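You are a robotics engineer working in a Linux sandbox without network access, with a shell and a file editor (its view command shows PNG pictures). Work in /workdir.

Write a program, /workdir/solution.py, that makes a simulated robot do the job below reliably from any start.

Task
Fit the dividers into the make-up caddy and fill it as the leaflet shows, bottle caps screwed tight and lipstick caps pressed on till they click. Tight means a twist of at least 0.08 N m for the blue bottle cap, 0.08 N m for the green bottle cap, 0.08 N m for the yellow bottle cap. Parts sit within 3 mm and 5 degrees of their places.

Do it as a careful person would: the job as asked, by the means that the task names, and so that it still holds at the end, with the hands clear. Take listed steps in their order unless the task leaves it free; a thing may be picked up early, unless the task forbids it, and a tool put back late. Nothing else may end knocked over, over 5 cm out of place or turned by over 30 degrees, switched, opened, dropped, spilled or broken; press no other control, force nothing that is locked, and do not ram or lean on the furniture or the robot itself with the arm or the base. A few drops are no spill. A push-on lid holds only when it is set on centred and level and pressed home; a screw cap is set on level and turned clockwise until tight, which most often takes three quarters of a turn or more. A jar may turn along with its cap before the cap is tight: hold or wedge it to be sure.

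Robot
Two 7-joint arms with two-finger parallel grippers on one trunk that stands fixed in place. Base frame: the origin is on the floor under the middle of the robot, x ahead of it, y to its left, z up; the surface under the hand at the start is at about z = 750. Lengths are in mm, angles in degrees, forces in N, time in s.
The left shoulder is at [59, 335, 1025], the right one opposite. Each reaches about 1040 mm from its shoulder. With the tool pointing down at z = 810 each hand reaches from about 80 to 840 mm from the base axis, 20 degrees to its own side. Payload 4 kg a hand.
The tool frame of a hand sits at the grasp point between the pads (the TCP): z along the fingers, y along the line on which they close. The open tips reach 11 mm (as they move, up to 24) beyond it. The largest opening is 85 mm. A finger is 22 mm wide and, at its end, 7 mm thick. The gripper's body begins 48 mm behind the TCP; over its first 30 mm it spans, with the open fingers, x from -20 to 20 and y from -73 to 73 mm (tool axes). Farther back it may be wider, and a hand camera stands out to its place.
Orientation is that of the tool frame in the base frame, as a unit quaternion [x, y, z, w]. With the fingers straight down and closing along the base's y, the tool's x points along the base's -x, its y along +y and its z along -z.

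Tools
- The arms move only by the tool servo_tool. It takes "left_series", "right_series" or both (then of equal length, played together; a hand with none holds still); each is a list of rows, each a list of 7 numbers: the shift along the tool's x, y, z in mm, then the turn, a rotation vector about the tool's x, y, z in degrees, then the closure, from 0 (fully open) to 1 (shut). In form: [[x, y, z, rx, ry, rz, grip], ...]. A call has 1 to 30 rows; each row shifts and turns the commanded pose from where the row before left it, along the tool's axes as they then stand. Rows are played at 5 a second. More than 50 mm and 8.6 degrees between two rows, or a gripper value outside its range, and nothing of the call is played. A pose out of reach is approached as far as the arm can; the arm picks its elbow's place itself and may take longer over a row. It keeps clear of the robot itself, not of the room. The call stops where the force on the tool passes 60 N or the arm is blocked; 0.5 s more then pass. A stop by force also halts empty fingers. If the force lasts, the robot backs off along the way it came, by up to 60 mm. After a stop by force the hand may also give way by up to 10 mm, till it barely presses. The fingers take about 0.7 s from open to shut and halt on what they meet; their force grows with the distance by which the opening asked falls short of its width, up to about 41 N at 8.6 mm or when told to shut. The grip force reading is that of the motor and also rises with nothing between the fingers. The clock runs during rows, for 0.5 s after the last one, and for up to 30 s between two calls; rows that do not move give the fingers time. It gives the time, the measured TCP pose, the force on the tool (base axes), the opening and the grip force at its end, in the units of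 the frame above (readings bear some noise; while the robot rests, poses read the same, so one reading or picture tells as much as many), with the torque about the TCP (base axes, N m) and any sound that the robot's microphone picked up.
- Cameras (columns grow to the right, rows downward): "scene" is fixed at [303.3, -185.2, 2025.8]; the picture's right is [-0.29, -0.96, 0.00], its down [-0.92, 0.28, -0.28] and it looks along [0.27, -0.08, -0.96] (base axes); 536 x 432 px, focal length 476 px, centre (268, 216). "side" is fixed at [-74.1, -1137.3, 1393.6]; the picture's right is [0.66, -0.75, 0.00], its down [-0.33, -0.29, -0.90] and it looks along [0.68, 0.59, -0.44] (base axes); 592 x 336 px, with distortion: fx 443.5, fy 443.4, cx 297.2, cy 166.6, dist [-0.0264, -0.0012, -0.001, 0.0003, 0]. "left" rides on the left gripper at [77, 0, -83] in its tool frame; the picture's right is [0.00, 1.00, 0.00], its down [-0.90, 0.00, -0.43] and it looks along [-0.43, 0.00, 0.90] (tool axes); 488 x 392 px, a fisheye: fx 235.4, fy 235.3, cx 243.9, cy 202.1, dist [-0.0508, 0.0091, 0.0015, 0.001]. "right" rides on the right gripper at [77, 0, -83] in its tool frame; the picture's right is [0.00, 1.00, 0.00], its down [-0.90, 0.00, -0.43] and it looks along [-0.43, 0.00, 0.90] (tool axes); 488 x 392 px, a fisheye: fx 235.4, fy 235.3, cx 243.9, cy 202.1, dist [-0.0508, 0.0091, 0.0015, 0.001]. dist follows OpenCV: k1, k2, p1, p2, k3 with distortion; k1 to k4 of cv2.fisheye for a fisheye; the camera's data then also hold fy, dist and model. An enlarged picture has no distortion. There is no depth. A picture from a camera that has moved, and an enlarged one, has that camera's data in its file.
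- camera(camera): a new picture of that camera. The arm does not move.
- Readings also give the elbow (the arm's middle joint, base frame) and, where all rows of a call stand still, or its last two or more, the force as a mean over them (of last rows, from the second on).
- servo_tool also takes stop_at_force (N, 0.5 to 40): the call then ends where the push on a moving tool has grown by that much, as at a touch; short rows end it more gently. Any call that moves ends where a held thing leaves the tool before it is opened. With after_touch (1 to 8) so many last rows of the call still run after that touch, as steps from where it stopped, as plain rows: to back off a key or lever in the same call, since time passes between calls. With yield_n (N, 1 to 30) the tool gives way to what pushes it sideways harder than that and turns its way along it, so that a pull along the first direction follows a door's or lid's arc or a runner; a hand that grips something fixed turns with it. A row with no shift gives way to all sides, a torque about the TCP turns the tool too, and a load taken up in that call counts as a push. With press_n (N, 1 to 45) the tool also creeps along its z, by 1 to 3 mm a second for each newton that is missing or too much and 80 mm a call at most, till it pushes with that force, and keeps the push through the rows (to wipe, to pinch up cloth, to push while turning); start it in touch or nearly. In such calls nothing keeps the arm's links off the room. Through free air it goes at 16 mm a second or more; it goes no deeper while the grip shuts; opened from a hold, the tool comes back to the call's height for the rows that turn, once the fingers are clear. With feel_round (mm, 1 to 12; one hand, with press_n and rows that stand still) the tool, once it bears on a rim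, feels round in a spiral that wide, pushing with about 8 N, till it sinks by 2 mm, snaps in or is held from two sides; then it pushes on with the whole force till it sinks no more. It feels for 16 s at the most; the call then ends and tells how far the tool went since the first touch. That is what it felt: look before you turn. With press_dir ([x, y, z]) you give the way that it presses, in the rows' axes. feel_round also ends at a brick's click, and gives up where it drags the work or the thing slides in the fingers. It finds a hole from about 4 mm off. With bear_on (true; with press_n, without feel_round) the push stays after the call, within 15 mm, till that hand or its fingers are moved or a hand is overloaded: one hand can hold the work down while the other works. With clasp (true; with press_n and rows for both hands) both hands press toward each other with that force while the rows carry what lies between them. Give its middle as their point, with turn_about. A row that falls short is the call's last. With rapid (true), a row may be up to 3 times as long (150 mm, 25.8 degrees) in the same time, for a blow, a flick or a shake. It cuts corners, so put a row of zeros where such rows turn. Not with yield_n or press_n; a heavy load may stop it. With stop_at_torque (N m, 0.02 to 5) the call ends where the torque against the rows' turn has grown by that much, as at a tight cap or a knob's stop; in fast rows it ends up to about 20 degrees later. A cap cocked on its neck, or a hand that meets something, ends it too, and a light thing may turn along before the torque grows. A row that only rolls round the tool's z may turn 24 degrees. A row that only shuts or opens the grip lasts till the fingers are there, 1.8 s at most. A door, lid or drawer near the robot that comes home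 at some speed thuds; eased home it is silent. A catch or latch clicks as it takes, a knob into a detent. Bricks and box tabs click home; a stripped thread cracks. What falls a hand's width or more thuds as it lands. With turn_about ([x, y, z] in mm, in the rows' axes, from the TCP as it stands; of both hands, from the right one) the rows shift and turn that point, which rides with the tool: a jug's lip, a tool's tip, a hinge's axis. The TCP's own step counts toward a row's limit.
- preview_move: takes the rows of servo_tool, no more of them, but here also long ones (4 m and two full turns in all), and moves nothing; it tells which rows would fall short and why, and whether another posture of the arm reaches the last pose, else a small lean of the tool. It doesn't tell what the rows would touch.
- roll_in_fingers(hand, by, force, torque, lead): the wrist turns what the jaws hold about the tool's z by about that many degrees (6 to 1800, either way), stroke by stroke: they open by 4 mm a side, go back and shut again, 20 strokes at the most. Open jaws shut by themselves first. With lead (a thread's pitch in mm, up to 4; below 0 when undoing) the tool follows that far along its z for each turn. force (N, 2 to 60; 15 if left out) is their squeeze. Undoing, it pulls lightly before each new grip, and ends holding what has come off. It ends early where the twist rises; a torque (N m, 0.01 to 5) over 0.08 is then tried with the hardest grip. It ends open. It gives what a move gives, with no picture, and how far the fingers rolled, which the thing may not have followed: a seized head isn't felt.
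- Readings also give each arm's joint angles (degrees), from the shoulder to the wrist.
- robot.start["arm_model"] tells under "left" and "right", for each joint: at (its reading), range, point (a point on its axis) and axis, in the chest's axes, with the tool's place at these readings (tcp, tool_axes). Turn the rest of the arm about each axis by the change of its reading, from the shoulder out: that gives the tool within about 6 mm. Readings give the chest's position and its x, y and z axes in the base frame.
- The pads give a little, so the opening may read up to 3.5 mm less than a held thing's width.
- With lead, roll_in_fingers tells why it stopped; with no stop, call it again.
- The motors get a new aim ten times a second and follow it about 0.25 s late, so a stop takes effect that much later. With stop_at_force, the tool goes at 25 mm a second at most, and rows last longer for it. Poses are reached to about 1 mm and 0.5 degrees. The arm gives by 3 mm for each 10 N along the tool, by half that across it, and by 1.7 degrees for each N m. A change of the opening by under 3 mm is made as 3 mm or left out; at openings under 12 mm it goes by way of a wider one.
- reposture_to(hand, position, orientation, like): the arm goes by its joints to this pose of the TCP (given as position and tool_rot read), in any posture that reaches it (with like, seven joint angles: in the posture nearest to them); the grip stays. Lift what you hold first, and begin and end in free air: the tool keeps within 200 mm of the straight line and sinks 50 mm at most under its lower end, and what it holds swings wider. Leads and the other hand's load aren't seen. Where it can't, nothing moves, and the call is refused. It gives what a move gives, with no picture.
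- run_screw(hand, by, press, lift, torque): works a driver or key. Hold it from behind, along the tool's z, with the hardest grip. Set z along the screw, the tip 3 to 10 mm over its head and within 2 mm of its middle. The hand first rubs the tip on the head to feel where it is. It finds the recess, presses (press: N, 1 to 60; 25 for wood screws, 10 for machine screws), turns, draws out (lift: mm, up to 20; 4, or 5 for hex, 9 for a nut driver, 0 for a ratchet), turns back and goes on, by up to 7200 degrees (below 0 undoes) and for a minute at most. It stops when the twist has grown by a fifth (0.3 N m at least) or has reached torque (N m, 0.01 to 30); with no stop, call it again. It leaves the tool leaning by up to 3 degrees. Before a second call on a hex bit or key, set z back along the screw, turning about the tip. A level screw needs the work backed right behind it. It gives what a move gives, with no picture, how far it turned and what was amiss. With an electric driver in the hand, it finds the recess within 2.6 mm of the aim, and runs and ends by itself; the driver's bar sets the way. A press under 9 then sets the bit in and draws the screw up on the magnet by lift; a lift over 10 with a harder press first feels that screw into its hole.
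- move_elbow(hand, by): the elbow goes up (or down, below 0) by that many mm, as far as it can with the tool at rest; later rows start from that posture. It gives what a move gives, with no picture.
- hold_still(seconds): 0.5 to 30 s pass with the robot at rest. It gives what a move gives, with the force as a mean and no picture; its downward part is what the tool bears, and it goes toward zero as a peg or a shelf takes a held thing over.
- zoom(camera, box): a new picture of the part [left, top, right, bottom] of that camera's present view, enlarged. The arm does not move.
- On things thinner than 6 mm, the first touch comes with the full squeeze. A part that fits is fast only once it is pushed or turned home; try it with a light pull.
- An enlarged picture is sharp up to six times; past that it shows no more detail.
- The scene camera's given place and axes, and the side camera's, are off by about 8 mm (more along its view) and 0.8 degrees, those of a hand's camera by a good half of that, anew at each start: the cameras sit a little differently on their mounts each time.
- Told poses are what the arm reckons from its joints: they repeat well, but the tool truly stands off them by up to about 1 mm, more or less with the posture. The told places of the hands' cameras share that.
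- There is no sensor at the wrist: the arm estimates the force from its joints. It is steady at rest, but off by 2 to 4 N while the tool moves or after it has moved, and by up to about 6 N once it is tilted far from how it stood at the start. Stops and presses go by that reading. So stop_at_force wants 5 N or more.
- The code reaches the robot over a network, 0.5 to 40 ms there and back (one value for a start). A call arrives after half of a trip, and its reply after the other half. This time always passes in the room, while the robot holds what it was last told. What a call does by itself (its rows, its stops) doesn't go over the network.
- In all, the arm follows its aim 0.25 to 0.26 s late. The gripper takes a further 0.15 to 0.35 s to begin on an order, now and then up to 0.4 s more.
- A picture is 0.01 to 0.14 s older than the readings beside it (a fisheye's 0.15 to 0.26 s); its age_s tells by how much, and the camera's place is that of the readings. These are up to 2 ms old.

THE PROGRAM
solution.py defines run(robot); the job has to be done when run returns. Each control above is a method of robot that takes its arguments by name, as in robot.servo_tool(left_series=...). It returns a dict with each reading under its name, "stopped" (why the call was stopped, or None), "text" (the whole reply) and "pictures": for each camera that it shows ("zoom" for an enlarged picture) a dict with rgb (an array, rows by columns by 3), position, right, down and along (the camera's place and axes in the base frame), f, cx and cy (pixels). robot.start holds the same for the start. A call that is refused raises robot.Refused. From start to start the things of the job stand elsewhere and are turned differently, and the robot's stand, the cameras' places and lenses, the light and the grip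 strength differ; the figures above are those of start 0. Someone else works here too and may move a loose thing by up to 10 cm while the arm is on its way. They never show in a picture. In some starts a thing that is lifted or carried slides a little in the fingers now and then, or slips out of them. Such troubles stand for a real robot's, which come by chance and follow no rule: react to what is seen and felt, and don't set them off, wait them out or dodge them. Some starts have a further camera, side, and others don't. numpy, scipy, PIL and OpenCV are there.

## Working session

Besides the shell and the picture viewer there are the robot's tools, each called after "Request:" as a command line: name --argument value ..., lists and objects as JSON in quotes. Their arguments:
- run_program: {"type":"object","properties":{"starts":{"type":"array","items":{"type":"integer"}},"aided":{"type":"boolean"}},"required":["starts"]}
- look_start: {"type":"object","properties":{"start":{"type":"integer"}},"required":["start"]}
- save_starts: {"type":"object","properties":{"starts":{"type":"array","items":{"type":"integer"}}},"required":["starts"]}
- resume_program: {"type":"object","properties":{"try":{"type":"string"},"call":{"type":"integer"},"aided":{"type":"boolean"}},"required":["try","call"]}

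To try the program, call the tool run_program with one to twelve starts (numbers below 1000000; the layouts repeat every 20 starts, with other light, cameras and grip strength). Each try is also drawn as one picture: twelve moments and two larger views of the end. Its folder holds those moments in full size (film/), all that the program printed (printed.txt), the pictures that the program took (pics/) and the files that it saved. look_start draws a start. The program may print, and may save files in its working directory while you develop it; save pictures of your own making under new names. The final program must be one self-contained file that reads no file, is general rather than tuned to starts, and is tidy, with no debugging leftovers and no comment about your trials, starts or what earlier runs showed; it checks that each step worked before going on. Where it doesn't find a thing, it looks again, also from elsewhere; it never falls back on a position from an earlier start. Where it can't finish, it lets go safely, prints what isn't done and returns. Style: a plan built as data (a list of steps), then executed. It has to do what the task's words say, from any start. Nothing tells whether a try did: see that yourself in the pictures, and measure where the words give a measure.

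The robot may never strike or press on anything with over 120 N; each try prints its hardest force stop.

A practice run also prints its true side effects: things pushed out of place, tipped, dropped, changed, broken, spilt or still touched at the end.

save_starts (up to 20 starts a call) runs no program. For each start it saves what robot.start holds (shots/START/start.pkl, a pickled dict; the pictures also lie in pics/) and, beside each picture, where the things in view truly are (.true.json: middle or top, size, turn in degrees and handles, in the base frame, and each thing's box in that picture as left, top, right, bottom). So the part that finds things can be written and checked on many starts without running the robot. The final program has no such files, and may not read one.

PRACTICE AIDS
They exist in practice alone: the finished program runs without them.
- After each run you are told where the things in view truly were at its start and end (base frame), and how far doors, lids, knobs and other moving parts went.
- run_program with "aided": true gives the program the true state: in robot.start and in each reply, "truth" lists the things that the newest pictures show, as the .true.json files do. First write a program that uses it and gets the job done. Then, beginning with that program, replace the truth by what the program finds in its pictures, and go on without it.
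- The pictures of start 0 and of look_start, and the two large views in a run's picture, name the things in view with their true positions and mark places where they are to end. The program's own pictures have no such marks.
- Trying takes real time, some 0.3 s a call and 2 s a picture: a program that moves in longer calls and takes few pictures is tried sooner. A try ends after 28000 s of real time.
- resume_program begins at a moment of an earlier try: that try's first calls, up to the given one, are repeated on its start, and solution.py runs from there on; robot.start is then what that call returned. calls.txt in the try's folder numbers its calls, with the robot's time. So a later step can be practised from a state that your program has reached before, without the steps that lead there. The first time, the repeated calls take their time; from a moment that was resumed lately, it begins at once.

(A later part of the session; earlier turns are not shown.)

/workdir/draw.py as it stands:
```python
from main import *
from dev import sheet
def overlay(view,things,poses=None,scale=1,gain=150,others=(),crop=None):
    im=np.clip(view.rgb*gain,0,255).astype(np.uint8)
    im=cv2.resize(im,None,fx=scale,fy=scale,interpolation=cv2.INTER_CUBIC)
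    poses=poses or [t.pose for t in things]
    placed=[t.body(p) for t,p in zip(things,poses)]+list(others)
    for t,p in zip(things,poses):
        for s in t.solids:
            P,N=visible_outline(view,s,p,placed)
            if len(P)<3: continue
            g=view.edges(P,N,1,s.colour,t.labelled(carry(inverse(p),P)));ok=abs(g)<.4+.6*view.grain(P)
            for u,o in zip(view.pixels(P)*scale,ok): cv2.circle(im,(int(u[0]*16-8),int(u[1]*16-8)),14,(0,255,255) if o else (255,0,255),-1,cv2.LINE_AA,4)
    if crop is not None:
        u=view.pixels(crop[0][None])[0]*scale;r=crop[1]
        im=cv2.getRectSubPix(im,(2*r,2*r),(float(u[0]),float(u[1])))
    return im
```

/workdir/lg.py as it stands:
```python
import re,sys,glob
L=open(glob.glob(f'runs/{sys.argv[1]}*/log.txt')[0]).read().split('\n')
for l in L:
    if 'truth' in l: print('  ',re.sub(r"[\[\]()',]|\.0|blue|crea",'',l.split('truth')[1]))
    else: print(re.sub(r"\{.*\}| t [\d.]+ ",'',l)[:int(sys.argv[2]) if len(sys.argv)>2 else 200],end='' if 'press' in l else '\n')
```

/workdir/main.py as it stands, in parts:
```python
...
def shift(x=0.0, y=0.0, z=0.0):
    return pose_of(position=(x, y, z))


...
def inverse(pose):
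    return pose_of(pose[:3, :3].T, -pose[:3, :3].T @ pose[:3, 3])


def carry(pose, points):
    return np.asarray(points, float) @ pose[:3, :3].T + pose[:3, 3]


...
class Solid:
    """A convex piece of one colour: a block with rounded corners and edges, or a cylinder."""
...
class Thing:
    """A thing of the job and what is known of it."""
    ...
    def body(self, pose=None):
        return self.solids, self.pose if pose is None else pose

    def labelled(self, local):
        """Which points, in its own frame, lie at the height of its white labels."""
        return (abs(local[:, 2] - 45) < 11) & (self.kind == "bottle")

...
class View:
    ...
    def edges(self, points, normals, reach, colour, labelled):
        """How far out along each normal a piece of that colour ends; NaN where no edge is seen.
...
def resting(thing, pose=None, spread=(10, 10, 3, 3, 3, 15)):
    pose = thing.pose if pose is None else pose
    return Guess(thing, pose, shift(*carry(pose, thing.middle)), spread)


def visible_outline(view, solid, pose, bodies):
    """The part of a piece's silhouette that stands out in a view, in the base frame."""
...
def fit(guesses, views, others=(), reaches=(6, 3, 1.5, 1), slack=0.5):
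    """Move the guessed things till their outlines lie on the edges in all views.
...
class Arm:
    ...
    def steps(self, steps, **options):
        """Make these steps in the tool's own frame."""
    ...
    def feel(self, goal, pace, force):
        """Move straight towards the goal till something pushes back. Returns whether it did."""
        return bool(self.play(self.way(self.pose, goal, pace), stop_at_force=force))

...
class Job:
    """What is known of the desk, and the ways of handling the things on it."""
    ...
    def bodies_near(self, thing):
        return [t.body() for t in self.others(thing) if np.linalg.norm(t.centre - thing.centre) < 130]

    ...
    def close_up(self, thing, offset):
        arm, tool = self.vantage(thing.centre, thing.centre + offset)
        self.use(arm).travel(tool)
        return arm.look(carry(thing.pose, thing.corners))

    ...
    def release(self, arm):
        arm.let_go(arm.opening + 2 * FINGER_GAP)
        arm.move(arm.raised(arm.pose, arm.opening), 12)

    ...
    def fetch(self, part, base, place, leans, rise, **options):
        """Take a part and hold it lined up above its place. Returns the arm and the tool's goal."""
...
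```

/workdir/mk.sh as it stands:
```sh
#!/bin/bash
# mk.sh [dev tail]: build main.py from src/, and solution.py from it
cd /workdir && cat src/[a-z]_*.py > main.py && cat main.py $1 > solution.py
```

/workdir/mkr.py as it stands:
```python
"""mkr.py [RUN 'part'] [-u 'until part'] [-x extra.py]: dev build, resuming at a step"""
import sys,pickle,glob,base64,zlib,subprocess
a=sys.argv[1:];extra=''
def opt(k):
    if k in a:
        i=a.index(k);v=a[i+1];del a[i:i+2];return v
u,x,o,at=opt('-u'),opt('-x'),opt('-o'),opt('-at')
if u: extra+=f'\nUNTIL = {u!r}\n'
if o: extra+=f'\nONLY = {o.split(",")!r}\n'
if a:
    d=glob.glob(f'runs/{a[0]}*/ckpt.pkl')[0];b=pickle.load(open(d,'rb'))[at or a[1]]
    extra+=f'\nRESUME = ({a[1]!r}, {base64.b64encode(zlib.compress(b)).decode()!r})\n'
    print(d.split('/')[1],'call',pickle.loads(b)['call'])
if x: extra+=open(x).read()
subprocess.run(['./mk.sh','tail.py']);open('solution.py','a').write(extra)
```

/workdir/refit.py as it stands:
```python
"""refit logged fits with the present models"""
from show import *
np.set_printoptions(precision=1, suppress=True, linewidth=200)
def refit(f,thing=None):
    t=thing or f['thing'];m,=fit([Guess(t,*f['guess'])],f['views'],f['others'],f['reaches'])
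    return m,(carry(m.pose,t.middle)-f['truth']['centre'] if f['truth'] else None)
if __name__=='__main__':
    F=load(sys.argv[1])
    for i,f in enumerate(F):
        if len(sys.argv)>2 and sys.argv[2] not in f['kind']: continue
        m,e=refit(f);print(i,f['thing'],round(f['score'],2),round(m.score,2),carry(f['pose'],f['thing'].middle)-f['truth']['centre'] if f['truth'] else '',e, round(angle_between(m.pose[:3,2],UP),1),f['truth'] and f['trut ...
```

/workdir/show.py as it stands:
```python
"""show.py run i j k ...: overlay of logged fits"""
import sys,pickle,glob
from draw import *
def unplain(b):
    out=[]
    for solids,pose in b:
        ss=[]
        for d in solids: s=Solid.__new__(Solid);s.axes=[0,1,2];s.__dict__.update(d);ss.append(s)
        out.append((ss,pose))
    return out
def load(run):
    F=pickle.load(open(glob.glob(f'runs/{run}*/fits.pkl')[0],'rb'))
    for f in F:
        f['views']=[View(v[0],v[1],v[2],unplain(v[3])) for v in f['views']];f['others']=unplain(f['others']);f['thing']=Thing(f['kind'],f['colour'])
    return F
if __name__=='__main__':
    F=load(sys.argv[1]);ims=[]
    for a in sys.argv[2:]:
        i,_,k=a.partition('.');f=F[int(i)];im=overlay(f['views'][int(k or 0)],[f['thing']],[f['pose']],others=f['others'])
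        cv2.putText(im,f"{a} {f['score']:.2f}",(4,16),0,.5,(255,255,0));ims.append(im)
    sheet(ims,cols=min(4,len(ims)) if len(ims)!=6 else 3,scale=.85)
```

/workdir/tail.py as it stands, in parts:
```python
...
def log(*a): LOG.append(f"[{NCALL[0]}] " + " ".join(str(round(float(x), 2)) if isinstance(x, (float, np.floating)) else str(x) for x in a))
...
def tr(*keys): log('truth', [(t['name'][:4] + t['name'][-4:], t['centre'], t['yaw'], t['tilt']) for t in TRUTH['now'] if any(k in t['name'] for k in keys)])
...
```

```bash
cd /workdir && python3 lg.py 020
```

```text
[270]    r 4 [349.7 -39.9 864.3] F [-1.5 -1.9  1.2] Mz -0.02 w 35.6 0.1 j7 -78.3 
[271]    r 11 [349.7 -39.8 864.3] F [-0.8  0.4  0.4] Mz 0.14 w 35.6 0.0 j7 83.2 
[272]    r 4 [350.4 -39.7 847.6] F [-0.2 -0.2  1.1] Mz 0.14 w 35.6 0.0 j7 82.3 
[273]    r 1 [350.3 -39.8 847.6] F [-1.1 -0.2  1.2] Mz 0.06 w 25.7 31.8 j7 81.8 
[274]    r 4 [350.7 -39.7 847.3] F [-1.7 -1.2 12.1] Mz 0.01 w 25.7 31.7 j7 73.4     addy 365 1 769 90 0 ttle 351 -40 794 177 0  cap 351 -40 830 59 0
[275]    r 4 [350.6 -39.5 846.8] F [-1.  -2.6 11.4] Mz 0.14 w 25.7 32.0 j7 64.6     addy 365 1 769 90 0 ttle 350 -40 794 175 0  cap 350 -40 830 52 0
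[276]    r 4 [349.9 -40.6 846.4] F [-5.9 -6.5 13.6] Mz 0.25 w 25.7 31.9 j7 55.9     addy 365 1 769 90 0 ttle 349 -41 794 169 1  cap 350 -41 830 46 0
[277]    r 4 [349.3 -41.4 845.9] F [-5.  -7.1 10.8] Mz 0.37 w 25.7 32.3 j7 47.3     addy 365 1 769 90 0 ttle 349 -42 794 165 1  cap 349 -42 830 42 0
[278]    r 4 [349.7 -41.9 845.2] F [-6.2 -6.1 10.7] Mz 0.42 w 25.7 33.9 j7 39.0     addy 365 1 769 90 0 ttle 349 -42 795 163 1  cap 349 -41 830 40 1
[279]    r 4 [349.1 -41.8 844.1] F [-5.3 -7.  11.6] Mz 0.46 w 26.1 34.5 j7 30.1     addy 365 1 769 90 0 ttle 348 -42 795 164 1  cap 349 -42 830 40 1
[280]    r 4 [349.5 -42.4 844. ] F [-4.5 -7.2 12.3] Mz 0.31 w 25.1 32.5 j7 22.0     addy 365 1 769 90 0 ttle 348 -42 795 164 0  cap 349 -42 830 41 0
[281]    r 4 [349.2 -42.5 844. ] F [-4.3 -6.4 11.4] Mz 0.57 w 25.7 31.7 j7 13.5     addy 365 2 769 90 0 ttle 348 -42 794 163 0  cap 349 -42 830 40 0
[282]    r 4 [349.  -42.1 844. ] F [-5.8 -9.  11. ] Mz 0.53 w 25.1 33.2 j7 5.5     addy 365 2 769 90 0 ttle 349 -42 795 163 0  cap 349 -41 830 40 0
[283]    r 4 [350.8 -40.7 843.8] F [-2.4 -4.1 13.6] Mz 0.5 w 25.7 33.6 j7 -2.6     addy 373 2 769 82 0 ttle 351 -39 794 156 0  cap 351 -39 830 33 0
[284]    r 4 [350.3 -41.1 843.8] F [-4.  -5.1 12.1] Mz 0.42 w 26.1 34.6 j7 -11.0     addy 373 2 769 82 0 ttle 351 -39 794 155 0  cap 351 -39 830 32 0
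[285]    r 4 [349.8 -40.8 843.8] F [-4.3 -5.9 13.8] Mz 0.35 w 25.7 33.7 j7 -19.3     addy 373 2 769 82 0 ttle 351 -39 794 156 0  cap 351 -39 830 32 0
[286]    r 4 [349.6 -40.4 843.9] F [-3.9 -5.3 10.8] Mz 0.5 w 25.7 32.2 j7 -27.0     addy 373 2 769 82 0 ttle 351 -39 794 155 0  cap 351 -39 830 32 0
[287]    r 4 [349.4 -40.2 843.6] F [-4.  -3.5 11.1] Mz 0.45 w 25.1 33.2 j7 -34.9     addy 374 2 769 82 0 ttle 351 -39 794 155 0  cap 351 -39 830 32 0
[288]    r 1 [349.4 -40.3 843.6] F [-1.9 -0.1  0.8] Mz 0.07 w 36.3 0.1 j7 -34.9 
```

```bash
cd /workdir && cat > x1.py <<'E'

def press_on(self, cap, lipstick, place):
    arm, goal = self.fetch(cap, lipstick, place, [0], 41)
    log('goal', goal[:3, 3], arm.hold[:3, 3])
    arm.feel(shift(z=-2) @ goal, 2, 6)
    tr('red')
    for n in (6, 10, 14, 18, 22, 26):
        arm.steps([np.eye(4)] * 4, press_n=n)
        tr('red')
        if 'click' in arm.reply['text']: break
    self.release(arm)
    cap.base = lipstick
    for off in ((60, 0, 60), (0, -80, 80)): 
        v = self.close_up(lipstick, np.array(off) + (0, 0, 60))
        fit([resting(lipstick, spread=(3, 3, 1, 1, 1, 1))], [v], self.bodies_near(lipstick))
    raise SystemExit
Job.press_on = press_on
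E
python3 mkr.py 016 'red lipstick' -at 'blue bottle cap' -o 'red lipstick,red lipstick cap' -x x1.py && python3 -c "import solution"
```

```text
016_start0 call 213
```

Request:
resume_program --try "016_start0" --call 213 --aided true

```text
start 0: the program ran to its end; ended at 394 s after 53 calls; force stops 0; side effects: none; picture: runs/021_start0/film.png
truly, at the start (base frame, mm): cream make-up caddy middle [613.0, -8.0, 775.0], turned 97.0 degrees; long pink divider middle [756.0, 247.0, 780.0], turned -93.0 degrees; short pink divider middle [754.0, 199.0, 780.0], turned -93.0 degrees; short pink divider middle [752.0, 151.0, 780.0], turned -93.0 degrees; red lipstick middle [545.0, 282.0, 791.0], turned -18.0 degrees; orange lipstick middle [620.0, 112.0, 791.0], turned -112.0 degrees; purple lipstick middle [780.0, -51.0, 791.0], turned -65.0 degrees; blue lotion bottle middle [786.0, -302.0, 792.0], turned 108.0 degrees; green lotion bottle middle [547.0, -312.0, 792.0], turned -108.0 degrees; yellow lotion bottle middle [694.0, -87.0, 792.0], turned -90.0 degrees; red lipstick cap middle [693.0, -371.0, 773.0], turned 135.0 degrees; orange lipstick cap middle [647.0, -211.0, 773.0], turned -115.0 degrees; purple lipstick cap middle [559.0, -380.0, 773.0], turned 82.0 degrees; blue bottle cap middle [709.0, -155.0, 766.0], turned -21.0 degrees; green bottle cap middle [584.0, 189.0, 766.0], turned -168.0 degrees; yellow bottle cap middle [753.0, -211.0, 766.0], turned 115.0 degrees
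truly, at the end (base frame, mm): cream make-up caddy middle [365.0, 0.0, 769.0], turned 90.0 degrees; long pink divider middle [370.0, 0.0, 776.0], turned -180.0 degrees; short pink divider middle [365.0, 22.0, 776.0], turned 90.0 degrees; short pink divider middle [365.0, -22.0, 776.0], turned 90.0 degrees; red lipstick middle [388.0, -44.0, 793.0], turned 84.0 degrees; orange lipstick middle [620.0, 112.0, 791.0], turned -112.0 degrees; purple lipstick middle [780.0, -51.0, 791.0], turned -65.0 degrees; blue lotion bottle middle [348.0, -43.0, 794.0], turned -180.0 degrees; green lotion bottle middle [348.0, 0.0, 794.0], turned 0.0 degrees; yellow lotion bottle middle [348.0, 44.0, 794.0], turned 0.0 degrees; red lipstick cap middle [388.0, -44.0, 818.0], turned 52.0 degrees; orange lipstick cap middle [647.0, -211.0, 773.0], turned -115.0 degrees; purple lipstick cap middle [559.0, -380.0, 773.0], turned 82.0 degrees; blue bottle cap middle [709.0, -155.0, 766.0], turned -21.0 degrees; green bottle cap middle [584.0, 189.0, 766.0], turned -168.0 degrees; yellow bottle cap middle [753.0, -211.0, 766.0], turned 115.0 degrees
rt], job.things.get(step.base), step.place)
    ~~~~~~~~~~~~~~~~~~~~~~~~~^^^^^^^^^^^^^^^^^^^^^^^^^^^^^^^^^^^^^^^^^^^^^^^^^^^^^^^^^^^^^^
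  File "solution.py", line 1271, in press_on
    self.release(arm)
    ~~~~~~~~~~~~^^^^^
  File "solution.py", line 1046, in release
    arm.move(arm.raised(arm.pose, arm.opening), 12)
    ~~~~~~~~^^^^^^^^^^^^^^^^^^^^^^^^^^^^^^^^^^^^^^^
  File "solution.py", line 724, in move
    self.follow(self.way(self.pose, goal, pace))
    ~~~~~~~~~~~^^^^^^^^^^^^^^^^^^^^^^^^^^^^^^^^^
  File "solution.py", line 721, in follow
    raise Fault(f"the {self.name} arm did not arrive ({stopped or 'out of reach'})")
<run_path>.Fault: the right arm did not arrive (out of reach)
```

```bash
cd /workdir && python3 lg.py 021 | grep 'fit\|stop\|plan\|cap\|Fault\|goal' | cut -c1-250
```

```text
[213] plan red lipstick cpu 1
[213]   plan -> ('left', 'lean', 0, 'twist', -96, 49)
[218] fit 0 red lipstick views 1 score 0.65 moved [-0.6 -0.9 -0.4] [ 0.3 -0.1  1.6] at [544.2 281.5 790.6] err [-0.8 -0.5 -0.4] tilt 0
[225] fit 1 cream caddy views 1 score 0.86 moved [-0.1  0.  -0. ] [ 0.  -0.  -0.1] at [364.9   0.5 769.5] err [-0.1  0.5  0.5] tilt 0
[228] fit 2 red lipstick views 1 score 0.6 moved [-0.3  0.  -0.1] [-0.2  0.1  0. ] at [386.4 -43.9 839.3] err [-0.6  0.1 -0.7] tilt 0
[229] fit 3 cream caddy views 2 score 0.91 moved [-0.3 -0.4 -0.4] [-0.   0.   0.1] at [364.6   0.  769.1] err [-0.4  0.   0.1] tilt 0
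[232]    l 7 [387.1 -44.1 824.3] F [1.2 0.2 1.2] Mz 0.08 w 16.8 32.8 j7 -53.5 stopped in row 7 (left hand): touch
[240] fit 4 cream caddy views 3 score 0.89 moved [ 0.  -0.1 -0.5] [-0.  -0.   0.1] at [364.6  -0.  768.7] err [-0.4 -0.  -0.3] tilt 0
[240] fit 5 red lipstick views 2 score 0.62 moved [-0.8 -0.4 -2.2] [-0.2  0.2  4.8] at [385.8 -44.4 790.5] err [-1.2  0.6 -2.5] tilt 0
[240] plan red lipstick cap cpu 2
[240]   plan -> ('right', 'lean', 0, 'twist', 76, -56)
[240] take red lipstick cap cpu 2
[245] fit 6 red lipstick cap views 1 score 1.0 moved [-0.7  1.9 -0.3] [ 0.   0.  -0.7] at [ 693.1 -371.7  773.2] err [ 0.1 -0.7  0.2] tilt 0
[252] fit 7 red lipstick views 1 score 0.57 moved [-0.1 -0.1  0. ] [-0.   0.   0.5] at [386.5 -44.2 792.7] err [-0.5  0.8 -0.3] tilt 0
[255] fit 8 red lipstick cap views 1 score 0.69 moved [-0.6 -0.   0.5] [ 0.1 -2.1 -0. ] at [385.8 -44.9 855.5] err [-0.2  0.1 -0.5] tilt 1
[256] fit 9 red lipstick views 2 score 0.56 moved [-0.6 -0.3  0. ] [-0.   0.   1.2] at [385.9 -44.5 792.7] err [-1.1  0.5 -0.3] tilt 0
[257] goal [386.8 -44.6 837. ] [-2.3 -0.1 39.2]
[258]    r 20 [387.4 -43.5 838.6] F [-1.6 -0.1  0.5] Mz 0.13 w 22.4 32.2 j7 -65.3 heard: snap | stopped in row 20 (right hand): touch
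    red tick 387 -44 794 82 2 red  cap 387 -44 818 50 2
[259]    r 4 [387.5 -43.7 838.4] F [-2.  -1.1  6.8] Mz 0.2 w 22.4 32.1 j7 -65.1     red tick 387 -45 794 82 2 red  cap 387 -44 818 50 2
[260]    r 4 [387.8 -43.8 838.3] F [-2.1 -1.  10.4] Mz 0.18 w 22.4 32.2 j7 -65.0     red tick 388 -45 793 82 1 red  cap 387 -44 818 50 1
[261]    r 4 [387.9 -43.5 838.1] F [-1.9 -1.7 14.6] Mz 0.18 w 22.4 32.1 j7 -65.2     red tick 388 -44 793 82 1 red  cap 387 -44 817 50 1
[262]    r 4 [388.3 -43.5 838. ] F [-2.6 -1.7 18.1] Mz 0.17 w 22.4 31.3 j7 -65.4     red tick 388 -44 793 83 1 red  cap 388 -44 817 50 1
[263]    r 4 [389.3 -43.3 838. ] F [-1.8 -1.8 21.1] Mz 0.15 w 22.4 31.9 j7 -65.5     red tick 389 -44 793 83 0 red  cap 389 -44 817 51 0
[264]    r 4 [390.1 -43.1 836.2] F [-2.2 -2.3 25. ] Mz 0.12 w 22.4 31.9 j7 -65.6     red tick 389 -43 793 84 1 red  cap 389 -43 817 52 1
    self.follow(self.way(self.pose, goal, pace))
    raise Fault(f"the )")
<run_path>.Fault: the right arm did not arrive (out of reach)
```

```bash
cd /workdir && grep -o 'heard.*' runs/*/log.txt | cut -c1-100; python3 show.py 021 0 2 5.0 5.1 6 7 8 9
```

```text
runs/021_start0/log.txt:heard: snap | stopped in row 20 (right hand): touch
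```

View /workdir/v/m.png

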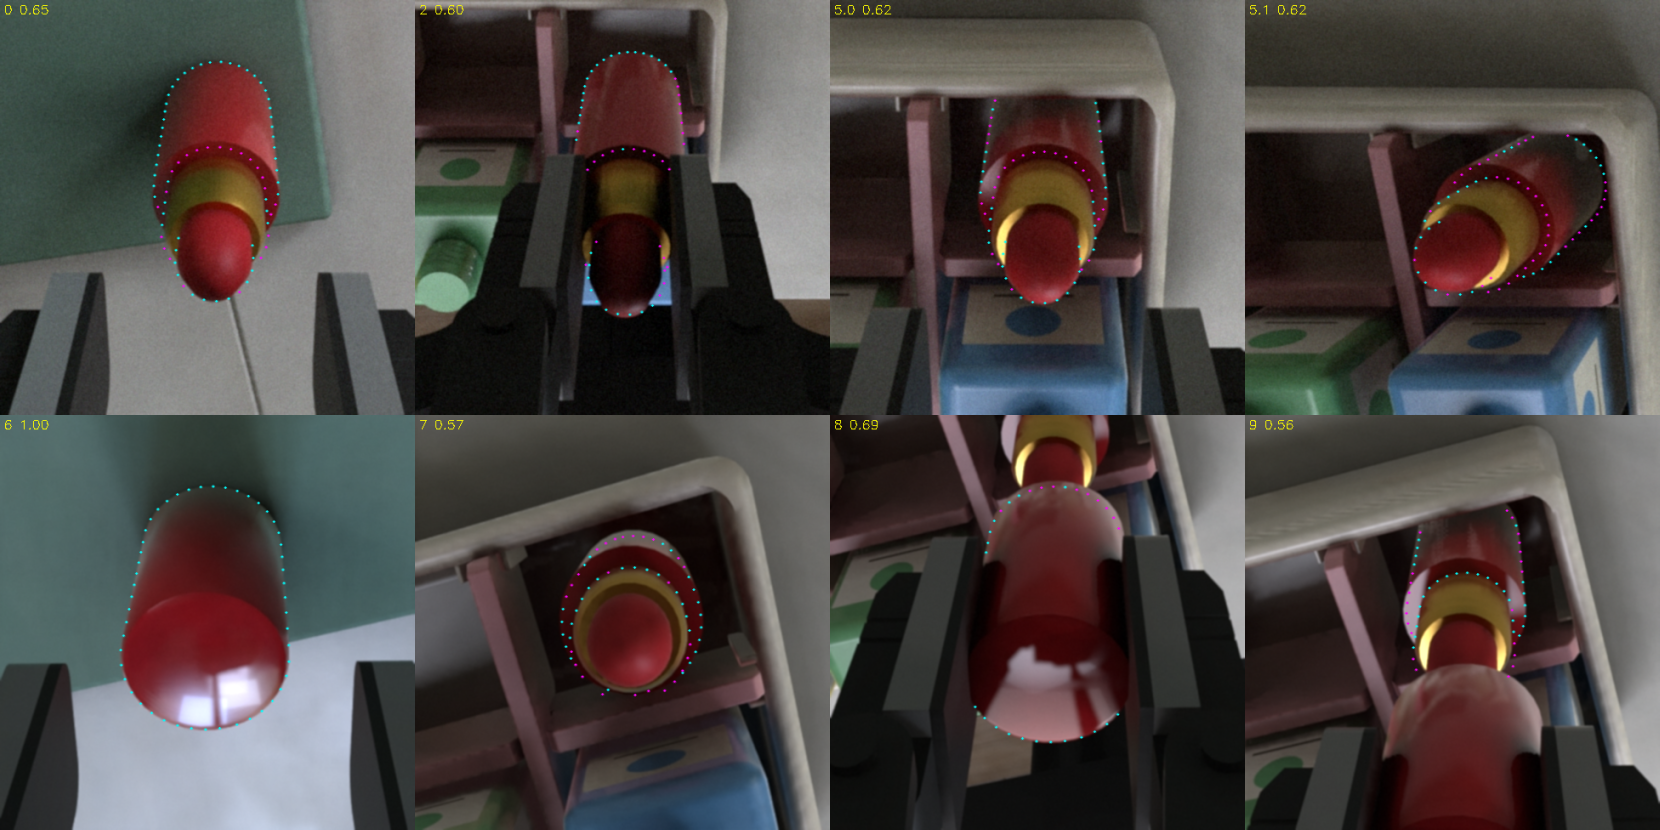

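```bash
cd /workdir && cat > dims.py <<'E'
from refit import *
def soft(t,pose,f):
    tot=[]
    for v in f['views']:
        for s in t.solids:
            P,N=visible_outline(v,s,pose,[t.body(pose)]+f['others'])
            if len(P)<3: continue
            g=v.edges(P,N,1.5,s.colour,t.labelled(carry(inverse(pose),P)))
            tot+=list(np.nan_to_num(np.exp(-(g/.4)**2)))
    return np.mean(tot)
def tune(fs,make,p,steps):
    def val(p):
        o=[]
        for f in fs:
            t=Thing(f['kind'],f['colour'],make(f['colour'],p));m,e=refit(f,t);o.append(soft(t,m.pose,f))
        return np.mean(o)
    best=val(p)
    for sc in (1,1,.5,.5):
        for k in p:
            for d in (1,-1):
                while True:
                    q=dict(p);q[k]=round(q[k]+d*steps[k]*sc,2)
                    if q[k]<0: break
                    v=val(q)
                    if v<=best+1e-3: break
                    p,best=q,v
        print(round(best,3),p)
    for f in fs:
        t=Thing(f['kind'],f['colour'],make(f['colour'],p));m,e=refit(f,t);print(round(m.score,2),e)
if __name__=='__main__':
    F=load('021');fs=[f for f in F if f['kind']=='lipstick']
    make=lambda c,p:[Solid(c,p['d'],(0,p['h']),fillet=p['f']),Solid('gold',p['sd'],(p['h'],p['sh'])),Solid(c,p['bd'],(p['sh']-6,p['top']),fillet=min(p['bf'],p['bd']/2))]
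    tune(fs,make,dict(d=23,h=42,f=1,sd=17.4,sh=56,bd=12.5,top=71,bf=5),dict(d=.4,h=1,f=.6,sd=.4,sh=1,bd=.5,top=1,bf=1))
E
python3 dims.py
```

```text
0.678 {'d': 23.4, 'h': 44, 'f': 1.6, 'sd': 17.0, 'sh': 56, 'bd': 12.5, 'top': 71, 'bf': 7}
0.678 {'d': 23.4, 'h': 44, 'f': 1.6, 'sd': 17.0, 'sh': 56, 'bd': 12.5, 'top': 71, 'bf': 7}
0.692 {'d': 23.4, 'h': 43.5, 'f': 1.3, 'sd': 17.0, 'sh': 56, 'bd': 12.5, 'top': 71, 'bf': 7}
0.705 {'d': 23.2, 'h': 43.5, 'f': 1.3, 'sd': 17.2, 'sh': 56, 'bd': 12.25, 'top': 71, 'bf': 7}
0.95 [-0.8 -0.4 -0. ]
0.77 [-1.   0.2 -1.5]
0.86 [-0.3  0.5 -0.8]
0.82 [0.4 0.6 0.2]
0.74 [0.7 0.2 0.1]
```

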